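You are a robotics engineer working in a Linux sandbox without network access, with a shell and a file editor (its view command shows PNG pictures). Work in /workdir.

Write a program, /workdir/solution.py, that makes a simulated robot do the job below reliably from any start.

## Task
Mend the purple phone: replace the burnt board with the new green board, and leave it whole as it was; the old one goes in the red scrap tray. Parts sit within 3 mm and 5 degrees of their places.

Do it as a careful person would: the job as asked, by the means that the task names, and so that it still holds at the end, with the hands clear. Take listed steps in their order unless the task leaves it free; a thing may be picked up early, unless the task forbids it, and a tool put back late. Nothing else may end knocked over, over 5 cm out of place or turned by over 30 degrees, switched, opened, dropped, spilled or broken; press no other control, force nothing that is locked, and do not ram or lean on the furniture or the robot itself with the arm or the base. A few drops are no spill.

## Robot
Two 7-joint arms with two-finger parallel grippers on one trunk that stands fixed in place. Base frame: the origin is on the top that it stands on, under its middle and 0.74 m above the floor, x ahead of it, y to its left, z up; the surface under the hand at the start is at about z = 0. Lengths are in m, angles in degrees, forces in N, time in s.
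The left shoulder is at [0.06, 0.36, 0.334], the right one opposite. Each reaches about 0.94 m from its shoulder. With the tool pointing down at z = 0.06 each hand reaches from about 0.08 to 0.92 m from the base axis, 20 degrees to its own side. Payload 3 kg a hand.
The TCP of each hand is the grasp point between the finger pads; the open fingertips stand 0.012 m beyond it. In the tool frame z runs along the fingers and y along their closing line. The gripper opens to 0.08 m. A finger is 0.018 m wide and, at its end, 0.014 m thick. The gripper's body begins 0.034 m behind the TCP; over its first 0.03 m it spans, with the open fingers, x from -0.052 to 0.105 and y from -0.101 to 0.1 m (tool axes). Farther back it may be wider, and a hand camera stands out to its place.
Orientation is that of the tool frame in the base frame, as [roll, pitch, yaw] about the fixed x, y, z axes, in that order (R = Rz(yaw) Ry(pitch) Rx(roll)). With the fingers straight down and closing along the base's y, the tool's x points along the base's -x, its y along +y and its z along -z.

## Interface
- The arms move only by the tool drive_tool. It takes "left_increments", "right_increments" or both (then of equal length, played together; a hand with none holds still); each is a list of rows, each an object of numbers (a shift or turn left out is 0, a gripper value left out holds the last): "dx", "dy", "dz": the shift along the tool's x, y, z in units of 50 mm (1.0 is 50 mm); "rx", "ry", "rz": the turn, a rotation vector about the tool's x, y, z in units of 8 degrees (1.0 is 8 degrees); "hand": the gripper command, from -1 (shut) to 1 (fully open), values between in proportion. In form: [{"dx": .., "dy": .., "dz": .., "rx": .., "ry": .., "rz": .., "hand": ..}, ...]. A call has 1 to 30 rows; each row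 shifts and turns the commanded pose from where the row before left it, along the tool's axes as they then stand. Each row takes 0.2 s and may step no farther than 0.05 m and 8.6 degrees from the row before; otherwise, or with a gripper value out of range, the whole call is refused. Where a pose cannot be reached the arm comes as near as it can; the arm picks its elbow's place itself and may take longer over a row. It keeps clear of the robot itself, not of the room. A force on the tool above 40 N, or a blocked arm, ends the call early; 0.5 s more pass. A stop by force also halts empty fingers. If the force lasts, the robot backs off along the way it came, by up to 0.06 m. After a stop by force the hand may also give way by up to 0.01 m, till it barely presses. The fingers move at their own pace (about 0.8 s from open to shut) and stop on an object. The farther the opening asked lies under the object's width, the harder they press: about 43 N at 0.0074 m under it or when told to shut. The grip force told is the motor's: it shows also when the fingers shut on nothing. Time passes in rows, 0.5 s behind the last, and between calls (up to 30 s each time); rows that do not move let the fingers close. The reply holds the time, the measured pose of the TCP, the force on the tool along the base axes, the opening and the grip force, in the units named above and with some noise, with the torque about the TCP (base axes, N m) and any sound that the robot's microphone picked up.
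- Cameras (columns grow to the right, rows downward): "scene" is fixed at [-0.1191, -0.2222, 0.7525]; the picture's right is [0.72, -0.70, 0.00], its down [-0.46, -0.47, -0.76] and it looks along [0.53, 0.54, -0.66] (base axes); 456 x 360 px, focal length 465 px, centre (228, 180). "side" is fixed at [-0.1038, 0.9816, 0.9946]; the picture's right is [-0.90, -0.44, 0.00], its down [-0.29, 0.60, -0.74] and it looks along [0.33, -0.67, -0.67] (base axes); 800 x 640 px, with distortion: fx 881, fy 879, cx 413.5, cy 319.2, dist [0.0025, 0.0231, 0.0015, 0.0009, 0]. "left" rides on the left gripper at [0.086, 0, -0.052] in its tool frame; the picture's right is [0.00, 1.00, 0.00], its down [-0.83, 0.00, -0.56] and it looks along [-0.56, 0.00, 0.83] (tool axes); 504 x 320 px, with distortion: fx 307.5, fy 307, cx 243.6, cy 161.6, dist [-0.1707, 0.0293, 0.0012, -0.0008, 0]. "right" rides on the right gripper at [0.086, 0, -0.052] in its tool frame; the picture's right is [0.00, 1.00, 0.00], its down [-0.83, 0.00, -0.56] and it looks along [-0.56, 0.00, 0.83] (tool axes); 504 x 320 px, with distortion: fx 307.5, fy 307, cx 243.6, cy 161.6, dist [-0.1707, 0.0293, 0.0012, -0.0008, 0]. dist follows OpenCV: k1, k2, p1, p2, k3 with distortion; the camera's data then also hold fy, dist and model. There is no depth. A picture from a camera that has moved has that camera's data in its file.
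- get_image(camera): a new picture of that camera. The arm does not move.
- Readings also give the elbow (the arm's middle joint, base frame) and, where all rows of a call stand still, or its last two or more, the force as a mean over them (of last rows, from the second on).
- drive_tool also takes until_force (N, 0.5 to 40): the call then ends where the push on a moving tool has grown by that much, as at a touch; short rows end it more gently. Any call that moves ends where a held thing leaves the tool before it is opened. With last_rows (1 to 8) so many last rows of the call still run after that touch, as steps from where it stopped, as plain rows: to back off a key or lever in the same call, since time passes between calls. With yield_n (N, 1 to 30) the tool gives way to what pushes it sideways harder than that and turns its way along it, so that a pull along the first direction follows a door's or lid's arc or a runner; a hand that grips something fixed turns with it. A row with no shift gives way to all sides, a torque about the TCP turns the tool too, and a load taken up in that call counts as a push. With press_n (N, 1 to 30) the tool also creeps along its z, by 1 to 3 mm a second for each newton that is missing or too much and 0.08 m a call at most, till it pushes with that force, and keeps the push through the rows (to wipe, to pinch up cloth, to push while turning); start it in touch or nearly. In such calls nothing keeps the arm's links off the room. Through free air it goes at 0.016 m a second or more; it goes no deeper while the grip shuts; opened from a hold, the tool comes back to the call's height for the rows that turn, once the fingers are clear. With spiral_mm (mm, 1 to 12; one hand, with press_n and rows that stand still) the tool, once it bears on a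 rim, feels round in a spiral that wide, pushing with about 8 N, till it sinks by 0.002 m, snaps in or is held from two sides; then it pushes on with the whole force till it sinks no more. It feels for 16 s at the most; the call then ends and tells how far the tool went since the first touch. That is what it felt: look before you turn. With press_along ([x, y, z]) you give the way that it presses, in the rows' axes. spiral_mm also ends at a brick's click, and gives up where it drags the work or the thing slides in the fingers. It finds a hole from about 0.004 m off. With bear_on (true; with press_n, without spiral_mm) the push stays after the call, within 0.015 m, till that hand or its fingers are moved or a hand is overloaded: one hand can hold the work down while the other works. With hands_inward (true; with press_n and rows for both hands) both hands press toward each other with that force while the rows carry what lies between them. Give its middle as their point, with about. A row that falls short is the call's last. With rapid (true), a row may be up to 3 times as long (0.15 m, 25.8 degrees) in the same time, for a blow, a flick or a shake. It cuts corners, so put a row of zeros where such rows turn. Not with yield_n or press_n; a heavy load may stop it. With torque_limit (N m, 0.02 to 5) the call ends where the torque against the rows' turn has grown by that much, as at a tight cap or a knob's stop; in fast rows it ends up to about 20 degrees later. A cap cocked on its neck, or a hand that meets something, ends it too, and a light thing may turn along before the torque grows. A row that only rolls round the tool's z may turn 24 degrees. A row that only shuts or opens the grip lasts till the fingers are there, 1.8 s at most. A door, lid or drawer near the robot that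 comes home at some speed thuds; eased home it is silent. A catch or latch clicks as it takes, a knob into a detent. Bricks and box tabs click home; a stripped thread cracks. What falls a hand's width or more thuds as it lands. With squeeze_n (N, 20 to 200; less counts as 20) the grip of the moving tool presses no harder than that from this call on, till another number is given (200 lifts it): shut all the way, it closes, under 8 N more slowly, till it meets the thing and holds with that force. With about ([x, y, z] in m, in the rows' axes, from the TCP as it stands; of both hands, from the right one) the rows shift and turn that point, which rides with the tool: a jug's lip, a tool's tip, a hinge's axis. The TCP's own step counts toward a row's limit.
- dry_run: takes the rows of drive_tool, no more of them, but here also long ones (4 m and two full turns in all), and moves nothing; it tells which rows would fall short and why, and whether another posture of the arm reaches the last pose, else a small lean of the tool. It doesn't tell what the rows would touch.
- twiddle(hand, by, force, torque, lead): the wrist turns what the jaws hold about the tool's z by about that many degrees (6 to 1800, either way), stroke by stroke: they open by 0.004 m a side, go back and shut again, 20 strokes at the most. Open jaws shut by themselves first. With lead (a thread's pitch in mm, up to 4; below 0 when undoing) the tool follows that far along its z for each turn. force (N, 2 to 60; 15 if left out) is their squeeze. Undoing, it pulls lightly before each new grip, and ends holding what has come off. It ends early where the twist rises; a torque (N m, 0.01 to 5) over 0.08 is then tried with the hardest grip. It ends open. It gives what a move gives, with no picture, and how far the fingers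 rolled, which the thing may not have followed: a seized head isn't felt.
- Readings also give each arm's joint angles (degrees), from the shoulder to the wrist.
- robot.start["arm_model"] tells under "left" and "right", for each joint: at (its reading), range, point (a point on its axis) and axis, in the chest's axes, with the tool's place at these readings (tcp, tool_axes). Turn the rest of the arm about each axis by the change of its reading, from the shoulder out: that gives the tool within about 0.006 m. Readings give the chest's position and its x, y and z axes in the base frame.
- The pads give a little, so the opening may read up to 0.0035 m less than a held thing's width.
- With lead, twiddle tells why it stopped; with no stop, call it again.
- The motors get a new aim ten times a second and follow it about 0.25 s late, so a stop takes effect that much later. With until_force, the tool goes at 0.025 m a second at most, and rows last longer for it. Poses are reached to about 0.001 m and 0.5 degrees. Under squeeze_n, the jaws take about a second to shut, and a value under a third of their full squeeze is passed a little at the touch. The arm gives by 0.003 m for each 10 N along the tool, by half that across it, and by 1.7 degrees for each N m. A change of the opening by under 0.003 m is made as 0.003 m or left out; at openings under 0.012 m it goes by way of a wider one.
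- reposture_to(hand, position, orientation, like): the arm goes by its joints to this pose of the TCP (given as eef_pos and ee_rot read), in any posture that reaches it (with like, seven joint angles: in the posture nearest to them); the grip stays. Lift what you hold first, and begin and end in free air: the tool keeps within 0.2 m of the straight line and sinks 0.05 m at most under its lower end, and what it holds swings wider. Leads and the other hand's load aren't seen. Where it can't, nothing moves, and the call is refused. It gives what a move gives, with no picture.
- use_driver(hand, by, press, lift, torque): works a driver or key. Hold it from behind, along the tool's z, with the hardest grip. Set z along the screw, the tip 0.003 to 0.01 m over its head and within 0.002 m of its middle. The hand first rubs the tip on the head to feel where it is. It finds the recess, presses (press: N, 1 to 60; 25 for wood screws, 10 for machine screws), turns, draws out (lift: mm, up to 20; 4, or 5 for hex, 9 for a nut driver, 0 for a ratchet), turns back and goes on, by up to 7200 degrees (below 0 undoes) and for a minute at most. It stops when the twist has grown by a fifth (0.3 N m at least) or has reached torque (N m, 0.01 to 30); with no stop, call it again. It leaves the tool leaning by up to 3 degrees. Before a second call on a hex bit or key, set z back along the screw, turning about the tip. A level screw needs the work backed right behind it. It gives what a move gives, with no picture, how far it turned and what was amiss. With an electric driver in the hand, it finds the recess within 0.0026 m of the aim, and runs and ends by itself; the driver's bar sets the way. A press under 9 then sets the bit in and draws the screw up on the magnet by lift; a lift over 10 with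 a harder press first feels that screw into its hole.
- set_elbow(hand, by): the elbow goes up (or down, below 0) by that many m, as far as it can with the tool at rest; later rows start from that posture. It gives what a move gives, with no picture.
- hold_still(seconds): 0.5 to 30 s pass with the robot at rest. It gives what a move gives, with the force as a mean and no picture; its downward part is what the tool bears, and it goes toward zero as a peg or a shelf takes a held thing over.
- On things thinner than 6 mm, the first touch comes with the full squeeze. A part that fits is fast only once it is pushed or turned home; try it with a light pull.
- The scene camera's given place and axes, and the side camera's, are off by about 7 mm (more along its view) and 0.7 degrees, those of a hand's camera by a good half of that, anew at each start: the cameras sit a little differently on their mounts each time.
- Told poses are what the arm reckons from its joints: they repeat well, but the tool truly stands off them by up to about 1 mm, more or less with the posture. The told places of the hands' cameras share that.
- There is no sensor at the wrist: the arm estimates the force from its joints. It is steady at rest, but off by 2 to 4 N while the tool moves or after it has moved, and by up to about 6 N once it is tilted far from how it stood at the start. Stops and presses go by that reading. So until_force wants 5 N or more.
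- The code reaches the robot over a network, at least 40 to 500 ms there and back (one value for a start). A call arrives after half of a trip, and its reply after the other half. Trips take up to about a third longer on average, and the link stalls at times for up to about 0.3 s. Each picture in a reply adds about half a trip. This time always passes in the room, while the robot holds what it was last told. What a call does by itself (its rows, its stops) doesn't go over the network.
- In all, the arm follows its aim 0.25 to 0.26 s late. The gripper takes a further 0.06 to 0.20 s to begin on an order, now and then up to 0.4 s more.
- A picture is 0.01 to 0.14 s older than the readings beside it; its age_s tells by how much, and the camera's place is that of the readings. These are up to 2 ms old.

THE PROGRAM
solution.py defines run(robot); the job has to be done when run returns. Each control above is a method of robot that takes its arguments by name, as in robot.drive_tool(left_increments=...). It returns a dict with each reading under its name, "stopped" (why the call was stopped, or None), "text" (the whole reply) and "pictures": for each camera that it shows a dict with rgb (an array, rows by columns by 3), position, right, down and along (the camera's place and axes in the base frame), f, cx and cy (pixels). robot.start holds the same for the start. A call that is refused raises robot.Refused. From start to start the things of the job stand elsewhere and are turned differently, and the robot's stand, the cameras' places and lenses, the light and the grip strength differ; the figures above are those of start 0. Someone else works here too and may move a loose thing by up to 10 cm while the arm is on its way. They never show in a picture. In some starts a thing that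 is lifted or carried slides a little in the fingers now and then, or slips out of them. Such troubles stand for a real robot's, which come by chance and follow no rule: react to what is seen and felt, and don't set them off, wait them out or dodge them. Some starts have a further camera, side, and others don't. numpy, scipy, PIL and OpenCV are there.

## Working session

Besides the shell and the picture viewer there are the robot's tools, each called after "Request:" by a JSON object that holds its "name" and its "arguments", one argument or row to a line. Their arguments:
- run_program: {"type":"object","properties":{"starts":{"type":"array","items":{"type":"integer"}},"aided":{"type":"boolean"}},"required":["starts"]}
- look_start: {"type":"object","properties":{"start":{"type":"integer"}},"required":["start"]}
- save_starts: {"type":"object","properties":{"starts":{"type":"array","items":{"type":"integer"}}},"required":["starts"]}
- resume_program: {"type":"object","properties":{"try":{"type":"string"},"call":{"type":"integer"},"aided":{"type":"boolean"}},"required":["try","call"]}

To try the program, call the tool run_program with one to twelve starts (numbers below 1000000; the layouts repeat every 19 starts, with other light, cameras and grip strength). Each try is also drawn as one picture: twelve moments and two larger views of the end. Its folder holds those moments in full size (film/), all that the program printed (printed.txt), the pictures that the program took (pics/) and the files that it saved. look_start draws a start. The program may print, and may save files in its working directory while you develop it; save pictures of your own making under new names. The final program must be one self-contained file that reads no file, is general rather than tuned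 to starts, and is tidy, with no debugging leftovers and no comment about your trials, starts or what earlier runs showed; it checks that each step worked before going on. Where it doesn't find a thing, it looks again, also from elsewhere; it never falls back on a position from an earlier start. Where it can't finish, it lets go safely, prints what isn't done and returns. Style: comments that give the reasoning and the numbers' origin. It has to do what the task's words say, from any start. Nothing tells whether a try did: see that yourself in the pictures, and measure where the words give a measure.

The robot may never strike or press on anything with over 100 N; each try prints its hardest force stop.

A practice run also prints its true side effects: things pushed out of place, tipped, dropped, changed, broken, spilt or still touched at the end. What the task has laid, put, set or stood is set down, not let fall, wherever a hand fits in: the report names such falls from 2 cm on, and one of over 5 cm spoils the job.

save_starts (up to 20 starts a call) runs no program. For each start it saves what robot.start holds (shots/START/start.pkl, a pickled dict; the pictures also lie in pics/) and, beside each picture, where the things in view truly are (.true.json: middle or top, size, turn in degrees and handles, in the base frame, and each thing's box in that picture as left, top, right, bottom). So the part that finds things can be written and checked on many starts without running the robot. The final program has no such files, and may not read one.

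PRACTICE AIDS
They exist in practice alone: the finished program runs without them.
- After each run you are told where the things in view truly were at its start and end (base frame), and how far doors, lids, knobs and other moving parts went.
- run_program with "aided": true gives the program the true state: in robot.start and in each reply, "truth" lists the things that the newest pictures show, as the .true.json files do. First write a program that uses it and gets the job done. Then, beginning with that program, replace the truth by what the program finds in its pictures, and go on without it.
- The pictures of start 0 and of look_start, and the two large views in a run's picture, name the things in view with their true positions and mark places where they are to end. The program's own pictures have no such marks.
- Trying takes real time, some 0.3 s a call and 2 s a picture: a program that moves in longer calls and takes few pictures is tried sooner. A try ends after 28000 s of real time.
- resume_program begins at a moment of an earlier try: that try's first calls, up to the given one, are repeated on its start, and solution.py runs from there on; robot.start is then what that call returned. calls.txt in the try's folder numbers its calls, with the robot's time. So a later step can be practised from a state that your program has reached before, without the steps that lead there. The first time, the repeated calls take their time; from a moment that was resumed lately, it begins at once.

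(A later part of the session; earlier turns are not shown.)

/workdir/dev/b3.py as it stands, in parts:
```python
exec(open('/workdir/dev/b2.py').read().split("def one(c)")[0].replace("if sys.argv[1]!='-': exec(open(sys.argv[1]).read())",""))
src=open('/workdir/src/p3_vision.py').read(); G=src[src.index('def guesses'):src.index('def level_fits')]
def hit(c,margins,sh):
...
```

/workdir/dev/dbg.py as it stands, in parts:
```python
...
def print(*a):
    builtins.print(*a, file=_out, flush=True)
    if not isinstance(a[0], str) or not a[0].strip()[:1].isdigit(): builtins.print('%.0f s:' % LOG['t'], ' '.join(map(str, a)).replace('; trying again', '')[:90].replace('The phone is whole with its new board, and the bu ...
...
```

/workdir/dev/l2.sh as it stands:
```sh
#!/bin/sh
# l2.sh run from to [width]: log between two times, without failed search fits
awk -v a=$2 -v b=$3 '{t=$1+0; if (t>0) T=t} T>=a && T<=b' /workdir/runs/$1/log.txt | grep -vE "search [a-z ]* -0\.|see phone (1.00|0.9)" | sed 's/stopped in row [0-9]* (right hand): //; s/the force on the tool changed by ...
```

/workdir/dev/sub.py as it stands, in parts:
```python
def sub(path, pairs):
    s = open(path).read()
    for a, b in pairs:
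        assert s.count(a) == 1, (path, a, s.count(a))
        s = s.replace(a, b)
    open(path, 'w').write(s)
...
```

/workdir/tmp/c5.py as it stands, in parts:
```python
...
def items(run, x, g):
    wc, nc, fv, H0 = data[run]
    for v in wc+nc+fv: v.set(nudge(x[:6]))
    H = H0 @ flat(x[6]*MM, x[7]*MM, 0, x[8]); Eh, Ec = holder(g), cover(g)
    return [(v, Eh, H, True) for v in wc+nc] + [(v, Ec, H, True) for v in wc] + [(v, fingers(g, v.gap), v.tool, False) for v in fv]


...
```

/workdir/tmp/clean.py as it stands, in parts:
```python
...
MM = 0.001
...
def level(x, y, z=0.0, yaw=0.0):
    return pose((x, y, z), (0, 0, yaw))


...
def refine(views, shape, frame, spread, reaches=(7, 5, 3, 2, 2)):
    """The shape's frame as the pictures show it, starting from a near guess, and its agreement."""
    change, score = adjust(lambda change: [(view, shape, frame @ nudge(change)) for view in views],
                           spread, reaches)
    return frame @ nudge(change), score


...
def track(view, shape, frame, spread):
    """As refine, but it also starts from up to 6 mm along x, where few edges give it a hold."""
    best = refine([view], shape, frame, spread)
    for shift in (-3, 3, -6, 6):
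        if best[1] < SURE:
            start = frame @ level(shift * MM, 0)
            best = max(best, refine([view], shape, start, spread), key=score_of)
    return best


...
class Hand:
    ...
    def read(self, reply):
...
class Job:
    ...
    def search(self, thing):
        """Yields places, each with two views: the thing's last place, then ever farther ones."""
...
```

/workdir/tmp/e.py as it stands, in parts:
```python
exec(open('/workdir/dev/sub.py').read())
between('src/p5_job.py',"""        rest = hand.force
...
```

Request:
{"name": "run_program", "arguments": {
  "starts": [435,436,437,438,439,440,441,442,443,444,445,446],
  "aided": true
}}

```text
start 435: the program ran to its end; ended at 398 s after 291 calls; force stops 0; side effects: none; picture: runs/062_start435/film.png
truly, at the start (base frame, m): new green board middle [0.292, 0.204, 0.016], turned -79.0 degrees; purple back cover middle [0.325, 0.05, 0.035], turned -90.0 degrees; scrap top [0.38, 0.205, 0.004], turned -90.0 degrees; leaflet middle [0.552, 0.034, 0.133], turned -93.0 degrees; red scrap tray middle [0.38, 0.205, 0.01], turned -90.0 degrees; port board rest middle [0.29, 0.203, 0.007], turned -79.0 degrees; clamped phone middle [0.329, 0.05, 0.019], turned -90.0 degrees
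truly, at the end (base frame, m): new green board middle [0.281, 0.049, 0.034], turned -89.0 degrees; purple back cover middle [0.325, 0.049, 0.035], turned -90.0 degrees; burnt board middle [0.381, 0.206, 0.007], turned -90.0 degrees; scrap top [0.381, 0.206, 0.004], turned -90.0 degrees; clamped phone middle [0.329, 0.049, 0.019], turned -90.0 degrees; leaflet middle [0.552, 0.034, 0.133], turned -93.0 degrees; port board rest middle [0.29, 0.203, 0.007], turned -79.0 degrees; red scrap tray middle [0.381, 0.206, 0.01], turned -90.0 degrees
392 s: OK

start 436: the program ran to its end; ended at 396 s after 309 calls; force stops 0; side effects: none; picture: runs/062_start436/film.png
truly, at the start (base frame, m): new green board middle [0.283, 0.231, 0.016], turned -112.0 degrees; purple back cover middle [0.325, 0.05, 0.035], turned -90.0 degrees; scrap top [0.38, 0.205, 0.004], turned -90.0 degrees; leaflet middle [0.586, 0.052, 0.133], turned -93.0 degrees; clamped phone middle [0.329, 0.05, 0.019], turned -90.0 degrees; red scrap tray middle [0.38, 0.205, 0.01], turned -90.0 degrees
truly, at the end (base frame, m): new green board middle [0.28, 0.049, 0.034], turned -90.0 degrees; purple back cover middle [0.324, 0.049, 0.035], turned -90.0 degrees; burnt board middle [0.381, 0.205, 0.007], turned -90.0 degrees; scrap top [0.38, 0.206, 0.004], turned -90.0 degrees; clamped phone middle [0.328, 0.049, 0.019], turned -90.0 degrees; red scrap tray middle [0.38, 0.206, 0.01], turned -90.0 degrees; port board rest middle [0.281, 0.232, 0.007], turned -112.0 degrees; leaflet middle [0.586, 0.052, 0.133], turned -93.0 degrees; green battery cell middle [0.324, -0.355, 0.013], turned -90.0 degrees; green battery cell middle [0.362, -0.355, 0.013], turned -90.0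 degrees; green battery cell middle [0.286, -0.355, 0.013], turned -90.0 degrees
390 s: OK

start 437: the program ran to its end; ended at 462 s after 363 calls; force stops 0; side effects: none; picture: runs/062_start437/film.png
truly, at the start (base frame, m): new green board middle [0.239, 0.234, 0.016], turned -79.0 degrees; purple back cover middle [0.325, 0.1, 0.035], turned -90.0 degrees; scrap top [0.38, 0.255, 0.004], turned -90.0 degrees; leaflet middle [0.582, 0.171, 0.133], turned -93.0 degrees; clamped phone middle [0.329, 0.1, 0.019], turned -90.0 degrees; red scrap tray middle [0.38, 0.255, 0.01], turned -90.0 degrees; green battery cell middle [0.362, -0.305, 0.013], turned -90.0 degrees; green battery cell middle [0.324, -0.305, 0.013], turned -90.0 degrees; white cell rest middle [0.305, -0.305, 0.003], turned -90.0 degrees; green battery cell middle [0.286, -0.305, 0.013], turned -90.0 degrees
truly, at the end (base frame, m): new green board middle [0.28, 0.099, 0.034], turned -90.0 degrees; purple back cover middle [0.324, 0.099, 0.035], turned -89.0 degrees; burnt board middle [0.381, 0.256, 0.007], turned -90.0 degrees; scrap top [0.38, 0.255, 0.004], turned -90.0 degrees; clamped phone middle [0.328, 0.099, 0.019], turned -90.0 degrees; port board rest middle [0.237, 0.234, 0.007], turned -79.0 degrees; red scrap tray middle [0.38, 0.255, 0.01], turned -90.0 degrees; leaflet middle [0.582, 0.171, 0.133], turned -93.0 degrees; green battery cell middle [0.324, -0.305, 0.013], turned -90.0 degrees; green battery cell middle [0.286, -0.305, 0.013], turned -90.0 degrees; green battery cell middle [0.362, -0.305, 0.013], turned -90.0 degrees; white cell rest middle [0.305, -0.305, 0.003], turned -90.0 degrees
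103 s: battery: it left the fingers
232 s: new board: it left the fingers
314 s: speaker: it has to be gripped anew
458 s: OK

start 438: the program ran to its end; ended at 391 s after 306 calls; force stops 0; side effects: none; picture: runs/062_start438/film.png
truly, at the start (base frame, m): new green board middle [0.255, 0.213, 0.016], turned -77.0 degrees; purple back cover middle [0.325, 0.05, 0.035], turned -90.0 degrees; scrap top [0.38, 0.205, 0.004], turned -90.0 degrees; leaflet middle [0.562, -0.013, 0.133], turned -86.0 degrees; clamped phone middle [0.329, 0.05, 0.019], turned -90.0 degrees; red scrap tray middle [0.38, 0.205, 0.01], turned -90.0 degrees; port board rest middle [0.253, 0.212, 0.007], turned -77.0 degrees; green battery cell middle [0.362, -0.355, 0.013], turned -90.0 degrees
truly, at the end (base frame, m): new green board middle [0.28, 0.048, 0.034], turned -89.0 degrees; purple back cover middle [0.324, 0.048, 0.035], turned -89.0 degrees; burnt board middle [0.38, 0.206, 0.007], turned -89.0 degrees; scrap top [0.38, 0.205, 0.004], turned -90.0 degrees; clamped phone middle [0.328, 0.049, 0.019], turned -90.0 degrees; red scrap tray middle [0.38, 0.205, 0.01], turned -90.0 degrees; leaflet middle [0.562, -0.013, 0.133], turned -86.0 degrees; port board rest middle [0.253, 0.212, 0.007], turned -77.0 degrees; white cell rest middle [0.305, -0.355, 0.003], turned -90.0 degrees; green battery cell middle [0.248, -0.355, 0.013], turned -90.0 degrees
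385 s: OK

start 439: the program ran to its end; ended at 454 s after 311 calls; force stops 0; side effects: none; picture: runs/062_start439/film.png
truly, at the start (base frame, m): new green board middle [0.246, 0.309, 0.016], turned -95.0 degrees; purple back cover middle [0.325, 0.15, 0.035], turned -90.0 degrees; scrap top [0.38, 0.305, 0.004], turned -90.0 degrees; leaflet middle [0.591, 0.198, 0.133], turned -95.0 degrees; red scrap tray middle [0.38, 0.305, 0.01], turned -90.0 degrees; clamped phone middle [0.329, 0.15, 0.019], turned -90.0 degrees; port board rest middle [0.243, 0.309, 0.007], turned -95.0 degrees
truly, at the end (base frame, m): new green board middle [0.28, 0.148, 0.034], turned -89.0 degrees; purple back cover middle [0.324, 0.149, 0.035], turned -89.0 degrees; burnt board middle [0.38, 0.305, 0.007], turned -90.0 degrees; scrap top [0.38, 0.306, 0.004], turned -90.0 degrees; clamped phone middle [0.328, 0.148, 0.019], turned -89.0 degrees; red scrap tray middle [0.38, 0.306, 0.01], turned -90.0 degrees; port board rest middle [0.243, 0.309, 0.007], turned -95.0 degrees; leaflet middle [0.591, 0.198, 0.133], turned -95.0 degrees; green battery cell middle [0.324, -0.255, 0.013], turned -90.0 degrees; green battery cell middle [0.286, -0.255, 0.013], turned -90.0 degrees; green battery cell middle [0.362, -0.255, 0.013], turned -90.0 degrees; white cell rest middle [0.305, -0.255, 0.003], turned -90.0 degrees; green battery cell middle [0.248, -0.255, 0.013], turned -90.0 degrees
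226 s: new board: it has to be gripped anew
448 s: OK

start 440: the program ran to its end; ended at 435 s after 302 calls; force stops 0; side effects: none; picture: runs/062_start440/film.png
truly, at the start (base frame, m): new green board middle [0.234, 0.17, 0.016], turned -102.0 degrees; purple back cover middle [0.325, 0.05, 0.035], turned -90.0 degrees; scrap top [0.38, 0.205, 0.004], turned -90.0 degrees; leaflet middle [0.564, 0.005, 0.133], turned -97.0 degrees; clamped phone middle [0.329, 0.05, 0.019], turned -90.0 degrees; red scrap tray middle [0.38, 0.205, 0.01], turned -90.0 degrees
truly, at the end (base frame, m): new green board middle [0.281, 0.049, 0.034], turned -90.0 degrees; purple back cover middle [0.325, 0.05, 0.035], turned -90.0 degrees; burnt board middle [0.381, 0.205, 0.007], turned -90.0 degrees; scrap top [0.38, 0.206, 0.004], turned -90.0 degrees; clamped phone middle [0.329, 0.05, 0.019], turned -90.0 degrees; port board rest middle [0.232, 0.171, 0.007], turned -102.0 degrees; red scrap tray middle [0.38, 0.206, 0.01], turned -90.0 degrees; leaflet middle [0.564, 0.005, 0.133], turned -97.0 degrees; green battery cell middle [0.324, -0.355, 0.013], turned -90.0 degrees; green battery cell middle [0.362, -0.355, 0.013], turned -90.0 degrees; green battery cell middle [0.286, -0.355, 0.013], turned -90.0 degrees
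430 s: OK

start 441: the program ran to its end; ended at 339 s after 287 calls; force stops 0; side effects: none; picture: runs/062_start441/film.png
truly, at the start (base frame, m): new green board middle [0.312, 0.245, 0.016], turned -60.0 degrees; purple back cover middle [0.325, 0.05, 0.035], turned -90.0 degrees; scrap top [0.165, 0.187, 0.004], turned 65.0 degrees; leaflet middle [0.561, 0.027, 0.133], turned -88.0 degrees; port board rest middle [0.31, 0.244, 0.007], turned -60.0 degrees; clamped phone middle [0.329, 0.05, 0.019], turned -90.0 degrees
truly, at the end (base frame, m): new green board middle [0.281, 0.05, 0.034], turned -90.0 degrees; purple back cover middle [0.325, 0.05, 0.035], turned -90.0 degrees; burnt board middle [0.166, 0.186, 0.007], turned -115.0 degrees; scrap top [0.165, 0.187, 0.004], turned 65.0 degrees; clamped phone middle [0.329, 0.05, 0.019], turned -90.0 degrees; leaflet middle [0.561, 0.027, 0.133], turned -88.0 degrees; port board rest middle [0.31, 0.244, 0.007], turned -60.0 degrees; red scrap tray middle [0.165, 0.187, 0.01], turned 65.0 degrees
334 s: OK

start 442: the program ran to its end; ended at 379 s after 306 calls; force stops 0; side effects: none; picture: runs/062_start442/film.png
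truly, at the start (base frame, m): new green board middle [0.271, 0.258, 0.016], turned -74.0 degrees; purple back cover middle [0.325, 0.05, 0.035], turned -90.0 degrees; scrap top [0.38, 0.205, 0.004], turned -90.0 degrees; leaflet middle [0.595, 0.101, 0.133], turned -82.0 degrees; red scrap tray middle [0.38, 0.205, 0.01], turned -90.0 degrees; port board rest middle [0.269, 0.257, 0.007], turned -74.0 degrees
truly, at the end (base frame, m): new green board middle [0.28, 0.047, 0.034], turned -89.0 degrees; purple back cover middle [0.324, 0.048, 0.035], turned -89.0 degrees; burnt board middle [0.38, 0.206, 0.007], turned -90.0 degrees; scrap top [0.38, 0.205, 0.004], turned -90.0 degrees; clamped phone middle [0.328, 0.048, 0.019], turned -89.0 degrees; red scrap tray middle [0.38, 0.205, 0.01], turned -90.0 degrees; port board rest middle [0.269, 0.257, 0.007], turned -74.0 degrees; leaflet middle [0.595, 0.101, 0.133], turned -82.0 degrees; green battery cell middle [0.324, -0.355, 0.013], turned -90.0 degrees; green battery cell middle [0.286, -0.355, 0.013], turned -90.0 degrees; green battery cell middle [0.362, -0.355, 0.013], turned -90.0 degrees; white cell rest middle [0.305, -0.355, 0.003], turned -90.0 degrees; green battery cell middle [0.248, -0.355, 0.013], turned -90.0 degrees
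374 s: OK

start 443: the program ran to its end; ended at 372 s after 289 calls; force stops 0; side effects: none; picture: runs/062_start443/film.png
truly, at the start (base frame, m): new green board middle [0.292, 0.257, 0.016], turned -103.0 degrees; purple back cover middle [0.325, 0.05, 0.035], turned -90.0 degrees; scrap top [0.38, 0.205, 0.004], turned -90.0 degrees; leaflet middle [0.581, 0.138, 0.133], turned -86.0 degrees; red scrap tray middle [0.38, 0.205, 0.01], turned -90.0 degrees; port board rest middle [0.29, 0.257, 0.007], turned -103.0 degrees; clamped phone middle [0.329, 0.05, 0.019], turned -90.0 degrees
truly, at the end (base frame, m): new green board middle [0.279, 0.047, 0.034], turned -89.0 degrees; purple back cover middle [0.323, 0.048, 0.035], turned -89.0 degrees; burnt board middle [0.38, 0.206, 0.007], turned -90.0 degrees; scrap top [0.38, 0.206, 0.004], turned -90.0 degrees; clamped phone middle [0.327, 0.048, 0.019], turned -89.0 degrees; red scrap tray middle [0.38, 0.206, 0.01], turned -90.0 degrees; port board rest middle [0.29, 0.257, 0.007], turned -103.0 degrees; leaflet middle [0.581, 0.138, 0.133], turned -86.0 degrees; green battery cell middle [0.324, -0.355, 0.013], turned -90.0 degrees; green battery cell middle [0.286, -0.355, 0.013], turned -90.0 degrees; green battery cell middle [0.362, -0.355, 0.013], turned -90.0 degrees; white cell rest middle [0.305, -0.355, 0.003], turned -90.0 degrees; green battery cell middle [0.248, -0.355, 0.013], turned -90.0 degrees
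366 s: OK

start 444: the program ran to its end; ended at 338 s after 281 calls; force stops 0; side effects: none; picture: runs/062_start444/film.png
truly, at the start (base frame, m): new green board middle [0.231, 0.19, 0.016], turned -52.0 degrees; purple back cover middle [0.325, 0.05, 0.035], turned -90.0 degrees; scrap top [0.38, 0.205, 0.004], turned -90.0 degrees; leaflet middle [0.571, -0.005, 0.133], turned -84.0 degrees; red scrap tray middle [0.38, 0.205, 0.01], turned -90.0 degrees; clamped phone middle [0.329, 0.05, 0.019], turned -90.0 degrees
truly, at the end (base frame, m): new green board middle [0.278, 0.047, 0.034], turned -89.0 degrees; purple back cover middle [0.322, 0.048, 0.035], turned -89.0 degrees; burnt board middle [0.381, 0.205, 0.007], turned -90.0 degrees; scrap top [0.38, 0.205, 0.004], turned -90.0 degrees; clamped phone middle [0.326, 0.048, 0.019], turned -89.0 degrees; red scrap tray middle [0.38, 0.205, 0.01], turned -90.0 degrees; port board rest middle [0.229, 0.188, 0.007], turned -52.0 degrees; leaflet middle [0.571, -0.005, 0.133], turned -84.0 degrees; green battery cell middle [0.324, -0.355, 0.013], turned -90.0 degrees; green battery cell middle [0.286, -0.355, 0.013], turned -90.0 degrees; green battery cell middle [0.362, -0.355, 0.013], turned -90.0 degrees; white cell rest middle [0.305, -0.355, 0.003], turned -90.0 degrees
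333 s: OK

start 445: the program ran to its end; ended at 407 s after 279 calls; force stops 0; side effects: none; picture: runs/062_start445/film.png
truly, at the start (base frame, m): new green board middle [0.248, 0.197, 0.016], turned -56.0 degrees; purple back cover middle [0.325, 0.05, 0.035], turned -90.0 degrees; scrap top [0.38, 0.205, 0.004], turned -90.0 degrees; leaflet middle [0.583, -0.022, 0.133], turned -84.0 degrees; red scrap tray middle [0.38, 0.205, 0.01], turned -90.0 degrees; clamped phone middle [0.329, 0.05, 0.019], turned -90.0 degrees; port board rest middle [0.247, 0.196, 0.007], turned -56.0 degrees
truly, at the end (base frame, m): new green board middle [0.281, 0.049, 0.034], turned -89.0 degrees; purple back cover middle [0.325, 0.049, 0.035], turned -90.0 degrees; burnt board middle [0.38, 0.206, 0.007], turned -90.0 degrees; scrap top [0.38, 0.206, 0.004], turned -90.0 degrees; clamped phone middle [0.329, 0.049, 0.019], turned -90.0 degrees; red scrap tray middle [0.38, 0.206, 0.01], turned -90.0 degrees; port board rest middle [0.247, 0.196, 0.007], turned -56.0 degrees; leaflet middle [0.583, -0.022, 0.133], turned -84.0 degrees; green battery cell middle [0.324, -0.355, 0.013], turned -90.0 degrees; green battery cell middle [0.362, -0.355, 0.013], turned -90.0 degrees; green battery cell middle [0.286, -0.355, 0.013], turned -90.0 degrees; white cell rest middle [0.305, -0.355, 0.003], turned -90.0 degrees
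401 s: OK

start 446: the program ran to its end; ended at 348 s after 327 calls; force stops 0; side effects: none; picture: runs/062_start446/film.png
truly, at the start (base frame, m): new green board middle [0.258, 0.213, 0.016], turned -67.0 degrees; purple back cover middle [0.325, 0.05, 0.035], turned -90.0 degrees; scrap top [0.38, 0.205, 0.004], turned -90.0 degrees; leaflet middle [0.581, 0.109, 0.133], turned -88.0 degrees; red scrap tray middle [0.38, 0.205, 0.01], turned -90.0 degrees; clamped phone middle [0.329, 0.05, 0.019], turned -90.0 degrees; port board rest middle [0.256, 0.212, 0.007], turned -67.0 degrees
truly, at the end (base frame, m): new green board middle [0.281, 0.049, 0.034], turned -90.0 degrees; purple back cover middle [0.325, 0.049, 0.035], turned -90.0 degrees; burnt board middle [0.381, 0.205, 0.007], turned -90.0 degrees; scrap top [0.38, 0.205, 0.004], turned -90.0 degrees; clamped phone middle [0.329, 0.049, 0.019], turned -90.0 degrees; red scrap tray middle [0.38, 0.205, 0.01], turned -90.0 degrees; port board rest middle [0.256, 0.212, 0.007], turned -67.0 degrees; leaflet middle [0.581, 0.109, 0.133], turned -88.0 degrees; green battery cell middle [0.324, -0.355, 0.013], turned -90.0 degrees; green battery cell middle [0.286, -0.355, 0.013], turned -90.0 degrees
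94 s: battery: the fingers did not get round it
343 s: OK
```

```bash
cd /workdir; sed -n 555p tmp/clean.py; dev/l2.sh 062_start446 78 115 200; echo; dev/l2.sh 062_start437 92 135 200;  echo; dev/l2.sh 062_start439 205 250 200
```

```text
    """Whether a quarter of the edges inside a part's outline agree; hardly any do if it is plain."""
 81.0 stop: touch [316.0 -74.8 13.8 yaw 0.1 tilt 0.1] F [0.3 3. 1.6] gap 0.0521
 81.0 release at [316.0 -74.8 13.8 yaw 0.1 tilt 0.1] part-seat [ 40.3 -123.5 -30.7 0.1 0. 0.3] hold [ 0.6 -0. -0.2 -0. -0.1 0. ]
 85.2 #17 lay_aside/set_down see aerial 1.00 [316.0 -75.0 -0.1 yaw 0.5 tilt 0.0] T ([0.316, -0.074, 0.004], 0.0, 0)
 85.2 TAKE battery
 88.4 #18 see phone 0.80 [327.6 49.0 -0.2 yaw -0.1 tilt 0.0] T ([0.329, 0.05, 0.019], 0.0, 0)
battery: the fingers did not get round it; trying again
 95.5 TAKE battery
 97.7 #20 see phone 0.79 [325.9 49.0 -0.2 yaw -0.1 tilt 0.0] T ([0.329, 0.05, 0.019], 0.0, 0)
 102.5 #21 see phone 0.77 [326.2 49.2 -0.2 yaw -0.0 tilt 0.0] T ([0.329, 0.05, 0.019], 0.0, 0)
 106.5 heard: pop -> open 3
 107.3 #22 take see battery 0.98 [318.9 48.7 43.1 yaw -0.2 tilt 0.1] T ([0.319, 0.049, 0.047], 0.0, 0)
 107.3 gap 42.9 hold [ 0.6 -0. -0.1 -0. 0. -0.1] F [-2. 2.3 -1.1]
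 107.3 LAY_ASIDE battery
 109.5 #23 lay_aside/carry see battery 0.90 [390.2 -75.2 43.9 yaw -0.1 tilt 0.5] T ([0.39, -0.075, 0.048], 0.0, 0)
 114.7 stop: touch [390.6 -74.3 13.0 yaw -0.1 tilt 0.1] F [-1.5 1.2 1.3] gap 0.0429
 114.7 release at [390.6 -74.3 13.0 yaw -0.1 tilt 0.1] part-seat [ 70.1 -123.5 -32.2 0.1 -0.1 0. ] hold [ 0.4 -0.1 0.1 -0.1 -0.2 -0.1]

 100.7 heard: pop -> open 3
 101.6 #20 take see battery 0.96 [318.6 99.2 42.9 yaw 0.2 tilt 0.2] T ([0.319, 0.099, 0.047], 0.0, 0)
 101.6 gap 42.7 hold [-0.2 0. 0.2 0.1 0.3 -0. ] F [ 0.7 -0.1 0. ]
 101.6 LAY_ASIDE battery
 103.1 stop: the held thing left the tool; the commanded pose is now the [358.9 31.2 57.0 yaw -0.1 tilt 0.3] F [0.4 0.4 1.1] gap 0.024
battery: it left the fingers; trying again
 105.0 HUNT battery
 110.4 #21 hunt/search see phone 0.80 [327.3 99.6 -0.4 yaw 0.1 tilt 0.0] T ([0.329, 0.099, 0.019], 0.0, 0)
 110.4 #21 hunt/search search battery 0.96 [343.9 45.5 13.7 yaw -0.2 tilt 0.0] T ([0.345, 0.046, 0.018], 0.0, 0)
 110.4 #21 hunt/search search battery(U) -0.66 [347.4 48.4 -0.7 yaw 0.0 tilt 0.0] d T ([0.345, 0.046, 0.018], 0.0, 0)
 110.4 TAKE battery
 110.4 grasp [ 0.3 -0. 13.3] turn 90 rel tilt 0 tool [344.1 45.5 27.0 yaw 89.8 tilt 0.0] room 0.015 bite 5.3

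 207.4 #32 scrap/set_down see burnt board 0.99 [373.2 305.0 4.1 yaw 0.2 tilt 0.0] T ([0.38, 0.305, 0.007], 0.0, 0)
 207.4 #33 scrap/in_tray see scrap tray 0.98 [381.0 305.6 0.1 yaw 0.1 tilt 0.0] T ([0.38, 0.306, 0.01], 0.0, 0)
 207.4 TAKE new board
 207.4 dry: right hand would fall short: row 1, 2 (row 1: the arm would meet the other arm; short by 0.042 m and 2.0 degrees; no clear posture reaches the last pose from here; it does with the tool tu
 207.4 dry: right hand would fall short: row 1, 2 (row 1: the arm would meet the other arm; short by 0.056 m and 6.0 degrees; no clear posture reaches the last pose from here)
 207.4 dry: right hand would fall short: row 1, 2 (row 1: the arm would meet the other arm; short by 0.008 m and 1.0 degrees; no clear posture reaches the last pose from here; it does with the tool tu
 207.4 grasp [ 1.6 0. 15.4] turn -0 rel tilt 25 tool [239.8 309.1 29.0 yaw -5.0 tilt 25.0] room 0.015 bite 3.3
 213.8 #34 see new board 0.84 [238.1 309.2 13.5 yaw -5.1 tilt 0.0] T ([0.246, 0.309, 0.016], -5.0, 0)
 213.8 dry: right hand would fall short: row 1, 2, 3 (row 1: the arm would meet the other arm; short by 0.007 m and 16.0 degrees; no clear posture reaches the last pose from here; it does with the too
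 213.8 dry: right hand would fall short: row 1, 2 (row 1: the arm would meet the other arm; short by 0.015 m and 32.0 degrees; no clear posture reaches the last pose from here)
 213.8 dry: right hand would fall short: row 2 (row 2: the arm would meet the robot's body; short by 0.028 m and 1.0 degrees; no clear posture reaches the last pose from here; it does with the tool tu
 213.8 grasp [ 1.6 0. 15.4] turn -0 rel tilt 25 tool [239.7 309.0 29.0 yaw -5.1 tilt 25.0] room 0.015 bite 3.2
 222.4 #35 see new board 0.87 [238.3 309.2 13.4 yaw -5.0 tilt 0.0] T ([0.246, 0.309, 0.016], -5.0, 0)
 226.3 #36 take see new board 0.88 [239.5 309.2 44.0 yaw -4.8 tilt 0.2] T ([0.246, 0.309, 0.047], -5.0, 0)
 226.3 gap 45.0 hold [-5.8 0.2 3.4 -0. 25. -0. ] F [-0.8 -0.3 -2. ]
 226.3 INSERT new board
new board: it has to be gripped anew
 226.3 LAY_ASIDE new board
 231.4 #37 insert/lay_aside/carry see new board 0.88 [235.6 -45.5 44.3 yaw 0.3 tilt 0.3] T ([0.242, -0.045, 0.048], 0.0, 0)
 238.1 stop: touch [234.8 -44.7 15.1 yaw -0.1 tilt 25.2] F [ 0.3 -0.8 -0.3] gap 0.045
 238.1 release at [234.8 -44.7 15.1 yaw -0.1 tilt 25.2] part-seat [ -41.2 -192.7 -32. -0.1 0.2 -0.8] hold [ -1.3 -0.2 2.1 -0. -25. -0. ]
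 242.8 #38 insert/lay_aside/set_down see new board 0.93 [234.0 -44.7 0.0 yaw -0.3 tilt 0.0] T ([0.241, -0.045, 0.003], 0.0, 0)
 242.8 TAKE new board
 248.7 #39 see new board 1.00 [234.3 -44.8 0.0 yaw 0.0 tilt 0.0] T ([0.241, -0.045, 0.003], 0.0, 0)
```

```bash
cd /workdir; grep -n "#1[6-9] \|#2[0-9] " runs/062_start446/log.txt | cut -c1-200 | head -30; grep -h "see phone" runs/062_start446/log.txt | awk '{print $2,$3,$6,$7,$8}' | tr '\n' ';'; cat dev/show.py
```

```text
26:  76.0   #16 lay_aside/carry see aerial 1.00 [314.5 -75.3 43.0 yaw -0.5 tilt 0.1] d [-0.2 -0.   0.1  0.  -0.2  0. ] T ([0.315, -0.075, 0.047], 0.0, 0)
29:  85.2   #17 lay_aside/set_down see aerial 1.00 [316.0 -75.0 -0.1 yaw 0.5 tilt 0.0] d [ 1.   0.  -0.   0.  -0.   0.5] T ([0.316, -0.074, 0.004], 0.0, 0)
31:  88.4   #18 take/approach see phone 0.80 [327.6 49.0 -0.2 yaw -0.1 tilt 0.0] d [ 2.6  0.3  0.1 -0.   0.   0.1] T ([0.329, 0.05, 0.019], 0.0, 0)
32:  88.4   #18 take/approach search phone -0.79 [325.9 49.0 -0.2 yaw -0.1 tilt 0.0] d  T ([0.329, 0.05, 0.019], 0.0, 0)
33:  93.5   #19 take/approach see phone 0.96 [325.5 48.9 -0.2 yaw -0.1 tilt 0.0] d [-2.1 -0.1  0.  -0.   0.   0. ] T ([0.329, 0.05, 0.019], 0.0, 0)
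36:  97.7   #20 take/approach see phone 0.79 [325.9 49.0 -0.2 yaw -0.1 tilt 0.0] d [ 0.4  0.1 -0.1 -0.   0.  -0. ] T ([0.329, 0.05, 0.019], 0.0, 0)
37:  97.7   #20 take/approach search phone -0.79 [325.9 49.0 -0.3 yaw -0.1 tilt 0.0] d  T ([0.329, 0.05, 0.019], 0.0, 0)
38: 102.5   #21 take/approach see phone 0.77 [326.2 49.2 -0.2 yaw -0.0 tilt 0.0] d [ 0.3  0.2 -0.  -0.   0.   0.1] T ([0.329, 0.05, 0.019], 0.0, 0)
40: 107.3   #22 take see battery 0.98 [318.9 48.7 43.1 yaw -0.2 tilt 0.1] d [-0.6  0.   0.1  0.  -0.   0.1] T ([0.319, 0.049, 0.047], 0.0, 0)
43: 109.5   #23 lay_aside/carry see battery 0.90 [390.2 -75.2 43.9 yaw -0.1 tilt 0.5] d [ 0.2 -0.1 -0.2  0.1 -0.1 -0. ] T ([0.39, -0.075, 0.048], 0.0, 0)
46: 118.4   #24 lay_aside/set_down see battery 1.00 [390.3 -74.9 -0.2 yaw -0.0 tilt 0.0] d [ 0.3  0.1 -0.2  0.   0.  -0. ] T ([0.39, -0.074, 0.003], 0.0, 0)
48: 121.7   #25 take/approach see phone 1.00 [325.0 48.8 -0.2 yaw -0.0 tilt 0.0] d [-1.2 -0.4  0.   0.  -0.   0. ] T ([0.329, 0.049, 0.019], 0.0, 0)
49: 126.1   #26 take/approach see phone 1.00 [325.6 48.9 -0.3 yaw 0.2 tilt 0.0] d [ 0.6  0.1 -0.1 -0.  -0.   0.2] T ([0.329, 0.049, 0.019], 0.0, 0)
51: 130.7   #27 take see speaker 0.99 [281.4 47.7 41.8 yaw -0.4 tilt 0.2] d [-0.7 -0.1 -0.5  0.   0.1 -0.1] T ([0.281, 0.049, 0.045], 0.0, 0)
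54: 132.6   #28 lay_aside/carry see speaker 0.91 [270.8 -69.4 43.6 yaw 0.2 tilt 0.3] d [ 0. -0.  0.  0.  0. -0.] T ([0.271, -0.069, 0.046], 1.0, 1)
57: 141.5   #29 lay_aside/set_down see speaker 1.00 [269.6 -70.8 -0.1 yaw 0.2 tilt 0.0] d [-0.4 -0.8 -0.   0.  -0.   0.2] T ([0.27, -0.07, 0.002], 0.0, 0)
#8 take/approach 0.94 [325.9 49.2;#9 take/approach 0.95 [325.5 49.2;#13 take/approach 1.00 [325.3 48.8;#14 take/approach 1.00 [325.0 48.7;#18 take/approach 0.80 [327.6 49.0;#19 take/approach 0.96 [325.5 48.9;#20 take/approach 0.79 [325.9 49.0;#21 take/approach 0.77 [326.2 49.2;#25 take/approach 1.00 [325.0 48.8;#26 take/approach 1.00 [325.6 48.9;#30 take/approach 1.00 [325.6 48.6;#31 take/approach 1.00 [324.9 48.7;#39 insert/line_up/carry 1.00 [324.8 48.3;#40 insert/line_up 1.00 [325.2 48.4;#41 insert/press_home 1.00 [324.9 48.9;#45 insert/line_up/carry 1.00 [325.6 48.5;#46 insert/line_up 1.00 [324.9 48.6;#47 insert/press_home 1.00 [325.6 48.7;#48 insert/press_home 0.96 [325.2 48.4;#52 insert/line_up/carry 0.79 [325.9 48.4;#53 insert/line_up 0.99 [325.0 48.6;#54 insert/press_home 0.78 [325.8 48.7;#58 insert/line_up/carry 1.00 [325.1 48.7;#59 insert/line_up 1.00 [324.8 48.6;#60 insert/line_up/carry 1.00 [325.0 48.4;#61 insert/line_up 1.00 [325.1 48.5;#62 insert/press_home 1.00 [325.0 48.4;#66 insert/line_up/carry 0.92 [325.1 48.6;#67 insert/line_up 0.95 [325.2 48.4;#68 insert/press_home 0.95 [325.0 48.5;# show.py scale cols run:n[,n..] ...  -> tmp/a.png with the last fit of each thing drawn
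exec(open('/workdir/dev/off.py').read())
scale=float(sys.argv[1]); ims=[]
for a in sys.argv[3:]:
    run,ns=a.split(':'); V=logged(run)
    for n in ns.split(','):
        v=V[int(n)]; im=canvas(v,scale)
        for name,fr in {f[0]:f[2] for f in v.rec['fits']}.items():
            if fr is not None: overlay(v,SHAPES[KEY[name]],fr,scale,im)
        cv2.putText(im,'%s #%s %s'%(run,n,'/'.join(v.rec['who'])),(5,18),0,0.6,(0,255,255),2); ims.append(im)
cv2.imwrite('/workdir/tmp/a.png',tile(ims,int(sys.argv[2])))
```

```bash
cd /workdir; python dev/show.py 1.6 2 062_start446:18,19,21,52
```

```text
(no output)
```

View /workdir/tmp/a.png

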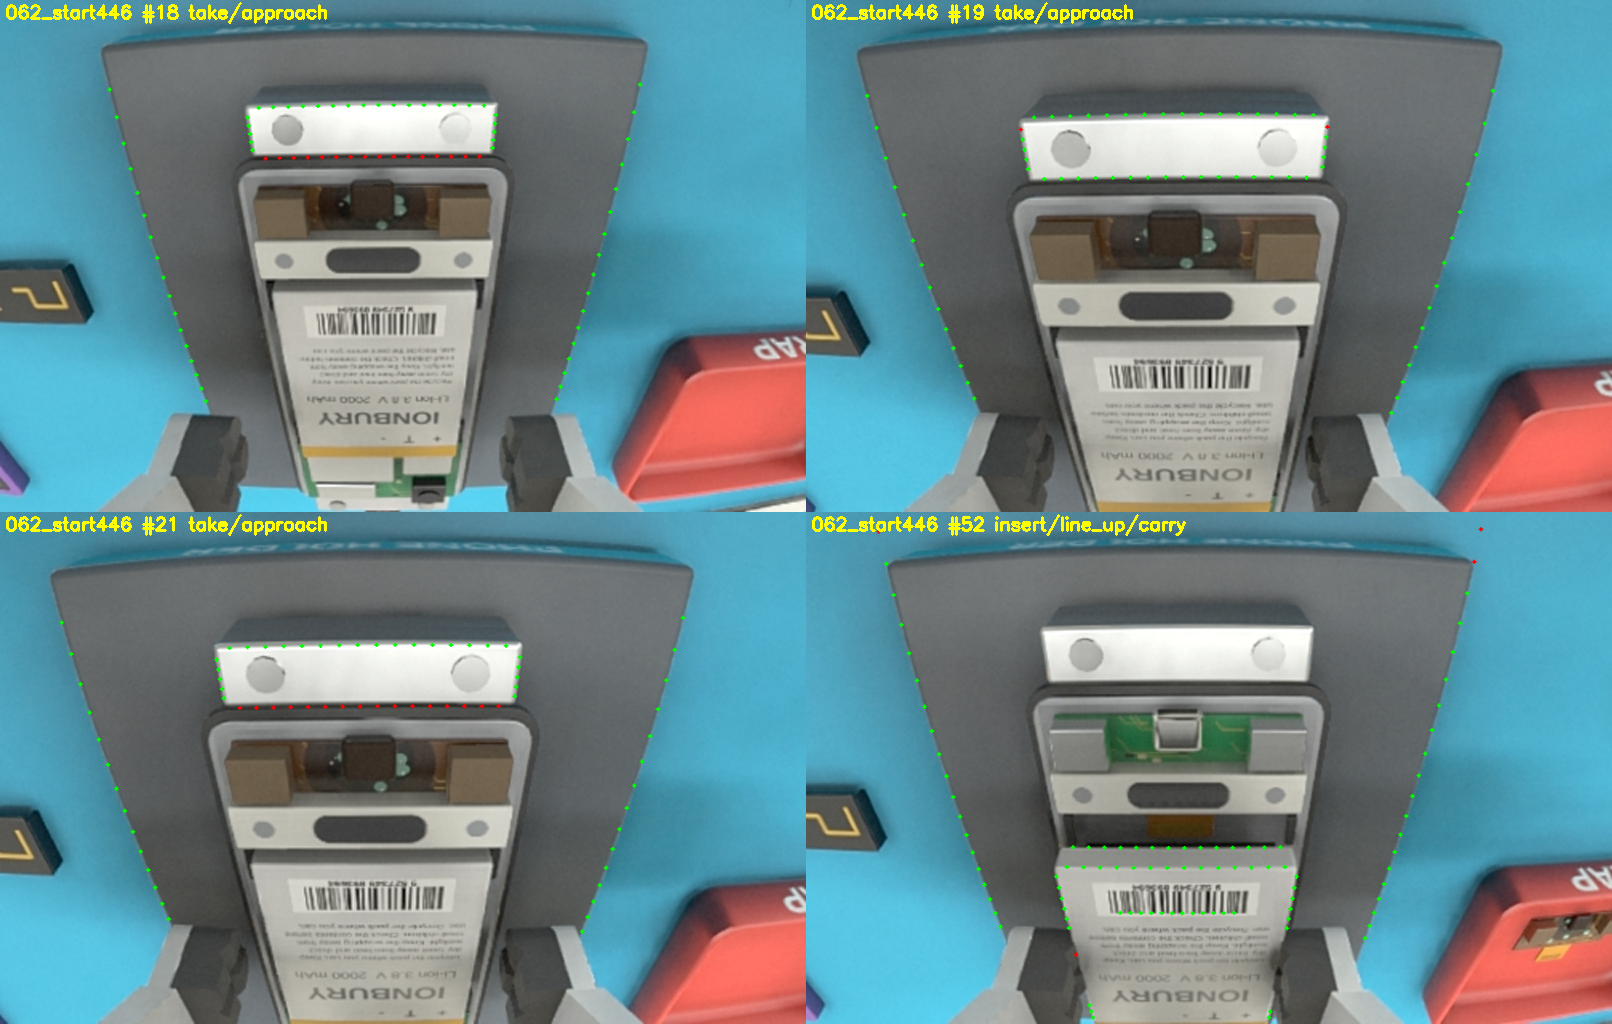

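```bash
cd /workdir; python - <<'E'
import glob,re,collections
forced=[];real=[]
for f in sorted(glob.glob('runs/*/log.txt')):
    L=open(f).read().split('\n')
    for i,l in enumerate(L):
        m=re.match(r'(.*?): (dropped|it left the fingers)',l)
        if not m: continue
        name=m.group(1); T=None
        for k in L[i:i+8]:
            mm=re.search(r'search '+name+r'.*T \(\[(.*?)\], (.*?), (\d+)\)',k)
            if mm: T=(float(mm.group(1).split(',')[2]),int(mm.group(3))); break
        (forced if m.group(2)=='dropped' else real).append((f.split('/')[1],name,T))
for nm,lst in (('forced',forced),('real',real)):
    print(nm,len(lst), 'unknown',sum(t is None for _,_,t in lst))
    c=collections.Counter((n,'flat' if t[1]<10 else 'lean' if t[1]<50 else 'steep' if t[1]<130 else 'over') for _,n,t in lst if t)
    print(sorted(c.items()))
    print([(r,n,t) for r,n,t in lst if t and t[1]>=45])
    print([(r,n) for r,n,t in lst if not t])
E
```

```text
forced 242 unknown 4
[(('aerial', 'flat'), 10), (('aerial', 'lean'), 33), (('back cover', 'flat'), 13), (('back cover', 'lean'), 36), (('battery', 'flat'), 43), (('battery', 'lean'), 18), (('burnt board', 'flat'), 8), (('burnt board', 'lean'), 10), (('burnt board', 'over'), 5), (('burnt board', 'steep'), 2), (('new board', 'flat'), 9), (('new board', 'lean'), 6), (('new board', 'over'), 3), (('new board', 'steep'), 1), (('speaker', 'flat'), 22), (('speaker', 'lean'), 8), (('speaker', 'over'), 9), (('speaker', 'steep'), 2)]
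[('025_start133', 'speaker', (0.035, 170)), ('026_start130', 'new board', (0.003, 180)), ('029_start137', 'burnt board', (0.003, 180)), ('029_start138', 'speaker', (0.017, 180)), ('029_start140', 'speaker', (0.015, 97)), ('029_start141', 'burnt board', (0.013, 50)), ('034_start173', 'speaker', (0.01, 161)), ('034_start175', 'burnt board', (0.003, 180)), ('034_start187', 'speaker', (0.005, 90)), ('055_start421', 'burnt board', (0.012, 155)), ('055_start434', 'burnt board', (0.003, 180)), ('055_start434', 'new board', (0.003, 180)), ('056_start423', 'speaker', (0.017, 180)), ('056_start423', 'speaker', (0.036, 177)), ('056_start425', 'speaker', (0.017, 180)), ('056_start425', 'burnt board', (0.014, 55)), ('056_start429', 'speaker', (0.035, 177)), ('056_start431', 'burnt board', (0.008, 152)), ('056_start431', 'new board', (0.003, 180)), ('058_start421', 'speaker', (0.002, 180)), ('058_start431', 'speaker', (0.017, 180)), ('058_start434', 'new board', (0.015, 65))]
[('025_start130', 'speaker'), ('034_start171', 'speaker'), ('056_start421', 'battery'), ('058_start423', 'speaker')]
real 33 unknown 2
[(('battery', 'flat'), 13), (('battery', 'lean'), 4), (('battery', 'over'), 1), (('burnt board', 'flat'), 2), (('burnt board', 'lean'), 3), (('new board', 'flat'), 4), (('new board', 'lean'), 1), (('new board', 'over'), 3)]
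[('041_start301', 'new board', (0.003, 180)), ('050_start2', 'new board', (0.003, 180)), ('054_start2', 'battery', (0.003, 180)), ('055_start434', 'new board', (0.01, 180))]
[('049_start10', 'new board'), ('056_start431', 'aerial')]
```

```bash
cd /workdir; for r in 041_start301 050_start2 054_start2 049_start10; do echo "== $r"; grep -v "^ *[0-9]" runs/$r/log.txt | cut -c1-160; done; echo; grep -n -A6 "aerial: it left" runs/056_start431/log.txt | cut -c1-200;  grep -n -B3 -A6 "new board: it left" runs/049_start10/log.txt | cut -c1-200; cat dev/flip.py
```

```text
== 041_start301
new board: it left the fingers; trying again
Stopped: the new board was not found. Not done: put in the new board; put in the speaker; put in the battery; put in the aerial; put in the back cover.
== 050_start2
battery: flipped, yaw 35; trying again
speaker: flipped, yaw -3; trying again
speaker: the fingers closed to 28 mm; trying again
burnt board: flipped, yaw -55; trying again
new board: it left the fingers; trying again
The phone is whole with its new board, and the burnt one is in the scrap tray.
== 054_start2
battery: flipped, yaw -16; trying again
battery: it left the fingers; trying again
speaker: flipped, yaw -19; trying again
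burnt board: flipped, yaw 40; trying again
new board: flipped, yaw 62; trying again
The phone is whole with its new board, and the burnt one is in the scrap tray.
== 049_start10
back cover: flipped, yaw -0; trying again
aerial: flipped, yaw -35; trying again
battery: flipped, yaw -53; trying again
speaker: flipped, yaw -25; trying again
burnt board: flipped, yaw 43; trying again
new board: flipped, yaw 10; trying again
new board: the left hand did not get hold of it; trying again
new board: the left hand did not get hold of it; trying again
new board: the left hand did not get hold of it; trying again
new board: the left hand did not get hold of it; trying again
new board: it left the fingers; trying again
LIMIT ['search', 'look_from']
new board: stopped in row 3 (left hand): the force on the tool passed its limit at 55 N (the readings are from after the stop) (hand on the other arm); the comm
Stopped: the new board could not be handled. Not done: put in the new board; put in the speaker; put in the battery; put in the aerial; put in the back cover.

278:aerial: it left the fingers; trying again
279- 926.8 HUNT aerial
280- 928.5     dry: right hand would fall short: row 2, 3 (row 2: joint 5, 6 at its end (1 is at the shoulder); short by 0.043 m and 92.0 degrees; another posture of the arm reaches the last pose)
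281- 928.5     dry: right hand would fall short: row 2, 3 (row 2: joint 5, 6 at its end (1 is at the shoulder); short by 0.01 m and 92.0 degrees; another posture of the arm reaches the last pose)
282- 928.5     dry: right hand would fall short: row 2, 3 (row 2: joint 5, 6 at its end (1 is at the shoulder); short by 0.111 m and 92.0 degrees; another posture of the arm reaches the last pose)
283- 928.5     dry: right hand would fall short: row 2, 3 (row 2: joint 5, 6 at its end (1 is at the shoulder); short by 0.139 m and 92.0 degrees; another posture of the arm reaches the last pose)
284- 928.5     dry: right hand would fall short: row 2, 3 (row 2: joint 5, 6 at its end (1 is at the shoulder); short by 0.178 m and 92.0 degrees; another posture of the arm reaches the last pose)
231-1529.9     heard: thud -> open 5
232-1529.9     stop: stopped in row 1 (left hand): the held thing left the tool; the commanded pose is now the  [375.0 -13.7 190.3 yaw 13.6 tilt 89.6] F [ 5.3  3.3 -2.9] gap 0.057
233-1532.1     stop: stopped in row 6 (left hand): the force on the tool changed by as much as was asked (hand  [387.7 6.8 168.5 yaw -90.2 tilt 89.7] F [ 0.6 -1.3 -1.5] gap 0.0115
234:new board: it left the fingers; trying again
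235-1533.2 HUNT new board
236-LIMIT ['search', 'look_from']
237-1539.4     stop: stopped in row 3 (left hand): the force on the tool passed its limit at 55 N (the readings [407.5 -28.6 174.9 yaw 0.9 tilt 24.8] F [-3.2  0.4 -0.5] gap 0.0799
238-new board: stopped in row 3 (left hand): the force on the tool passed its limit at 55 N (the readings are from after the stop) (hand on the other arm); the commanded pose is now the measured one; 
239-Stopped: the new board could not be handled. Not done: put in the new board; put in the speaker; put in the battery; put in the aerial; put in the back cover.


# dev: lays parts aside upside down (by the hand-over, in reverse), and then reports a trouble
FLIP = dict(done=set()); WHICH = ('battery', 'speaker', 'new board', 'burnt board')
_turn, _hand_over = Job.turn_over, Job.hand_over
def flipper(name):
    f = getattr(Job, name)
    def wrapped(self, part):
        if part.name in FLIP['done'] or part.name not in WHICH or (name == 'insert' and part is not self.new): return f(self, part)
        FLIP['done'].add(part.name); say('FLIP', part.name)
        global TIP
        rng = np.random.default_rng(int(self.survey[0].rgb.sum()) % 9973 + len(FLIP['done']))
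        part.frame = level(*(part.spot + (0, self.holder.frame[1, 3])))
        spot = self.free_spot
        yaw = rng.uniform(-70, 70) if part is not self.cover else rng.uniform(-15, 15)
        self.free_spot = lambda *a: spot(*a) @ level(0, 0, 0, yaw)
        ho = self.hand_over
        def deep(p):
            global TIP
            keep = TIP; TIP -= 0
            try: return ho(p)
            finally: TIP = keep
        self.hand_over = deep
        try: _turn(self, part)
        finally: del self.free_spot, self.hand_over
        raise Trouble('flipped, yaw %.0f' % yaw)
    setattr(Job, name, wrapped)
for name in ('lay_aside', 'scrap', 'insert'): flipper(name)
```

```bash
cd /workdir; python - <<'E'
exec(open('dev/sub.py').read())
sub('src/p3_vision.py', [('''    """Whether a quarter of the edges inside a part's outline agree; hardly any do if it is plain."""
''','''    """Whether a quarter of the edges inside a part's outline agree; a plain side has none."""
'''),
('''            start = frame @ level(shift * MM, 0)
            best = max(best, refine([view], shape, start, spread), key=score_of)
''','''            fit = refine([view], shape, frame @ level(shift * MM, 0), spread)
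            if fit[1] > best[1] + 0.05:  # a smaller gain may be chance
                best = fit
''')])
E
dev/build.sh dev/flip.py; awk 'length>100 {print FILENAME": "FNR}' tmp/clean.py
```

```text
1585 tmp/clean.py
```

Request:
{"name": "run_program", "arguments": {
  "starts": [447,448,449],
  "aided": true
}}

```text
start 447: the program ran to its end; ended at 1081 s after 680 calls; force stops 0; side effects: none; picture: runs/063_start447/film.png
truly, at the start (base frame, m): new green board middle [0.223, 0.186, 0.016], turned -122.0 degrees; purple back cover middle [0.325, 0.05, 0.035], turned -90.0 degrees; scrap top [0.38, 0.205, 0.004], turned -90.0 degrees; leaflet middle [0.578, -0.041, 0.133], turned -80.0 degrees; red scrap tray middle [0.38, 0.205, 0.01], turned -90.0 degrees; clamped phone middle [0.329, 0.05, 0.019], turned -90.0 degrees; port board rest middle [0.221, 0.187, 0.007], turned -122.0 degrees
truly, at the end (base frame, m): new green board middle [0.281, 0.049, 0.034], turned -89.0 degrees; purple back cover middle [0.325, 0.049, 0.035], turned -90.0 degrees; burnt board middle [0.38, 0.205, 0.007], turned 89.0 degrees; scrap top [0.38, 0.205, 0.004], turned -90.0 degrees; clamped phone middle [0.329, 0.049, 0.019], turned -90.0 degrees; red scrap tray middle [0.38, 0.205, 0.01], turned -90.0 degrees; port board rest middle [0.221, 0.187, 0.007], turned -122.0 degrees; leaflet middle [0.578, -0.041, 0.133], turned -80.0 degrees
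158 s: battery: flipped, yaw 3
371 s: speaker: flipped, yaw -62
576 s: burnt board: flipped, yaw 38
706 s: new board: it left the fingers
828 s: new board: the arm fell short
890 s: new board: it has to be gripped anew
1077 s: OK

start 448: the program ran to its end; ended at 1012 s after 640 calls; force stops 0; side effects: none; picture: runs/063_start448/film.png
truly, at the start (base frame, m): new green board middle [0.245, 0.229, 0.016], turned -94.0 degrees; purple back cover middle [0.325, 0.05, 0.035], turned -90.0 degrees; scrap top [0.371, 0.175, 0.004], turned -170.0 degrees; leaflet middle [0.57, -0.023, 0.133], turned -97.0 degrees; red scrap tray middle [0.371, 0.175, 0.01], turned -170.0 degrees; clamped phone middle [0.329, 0.05, 0.019], turned -90.0 degrees; port board rest middle [0.242, 0.229, 0.007], turned -94.0 degrees
truly, at the end (base frame, m): new green board middle [0.281, 0.049, 0.034], turned -90.0 degrees; purple back cover middle [0.325, 0.049, 0.035], turned -90.0 degrees; burnt board middle [0.372, 0.177, 0.007], turned 10.0 degrees; scrap top [0.371, 0.175, 0.004], turned -170.0 degrees; clamped phone middle [0.329, 0.049, 0.019], turned -90.0 degrees; red scrap tray middle [0.371, 0.175, 0.01], turned -170.0 degrees; leaflet middle [0.57, -0.023, 0.133], turned -97.0 degrees; port board rest middle [0.242, 0.229, 0.007], turned -94.0 degrees; green battery cell middle [0.324, -0.355, 0.013], turned -90.0 degrees; green battery cell middle [0.286, -0.355, 0.013], turned -90.0 degrees; green battery cell middle [0.362, -0.355, 0.013], turned -90.0 degrees
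159 s: battery: flipped, yaw 23
368 s: speaker: flipped, yaw 45
598 s: burnt board: flipped, yaw -41
747 s: new board: flipped, yaw 14
1008 s: OK

start 449: the program ran to its end; ended at 1045 s after 629 calls; force stops 0; side effects: none; picture: runs/063_start449/film.png
truly, at the start (base frame, m): new green board middle [0.247, 0.19, 0.016], turned -89.0 degrees; purple back cover middle [0.325, 0.05, 0.035], turned -90.0 degrees; scrap top [0.38, 0.205, 0.004], turned -90.0 degrees; leaflet middle [0.594, 0.144, 0.133], turned -83.0 degrees; clamped phone middle [0.329, 0.05, 0.019], turned -90.0 degrees; red scrap tray middle [0.38, 0.205, 0.01], turned -90.0 degrees
truly, at the end (base frame, m): new green board middle [0.28, 0.05, 0.034], turned -90.0 degrees; purple back cover middle [0.324, 0.05, 0.035], turned -90.0 degrees; burnt board middle [0.382, 0.206, 0.007], turned 90.0 degrees; scrap top [0.38, 0.206, 0.004], turned -90.0 degrees; clamped phone middle [0.328, 0.05, 0.019], turned -90.0 degrees; port board rest middle [0.245, 0.19, 0.007], turned -89.0 degrees; red scrap tray middle [0.38, 0.206, 0.01], turned -90.0 degrees; leaflet middle [0.594, 0.144, 0.133], turned -83.0 degrees
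177 s: battery: flipped, yaw -2
397 s: speaker: flipped, yaw -11
607 s: burnt board: flipped, yaw 50
740 s: new board: it left the fingers
1040 s: OK
```

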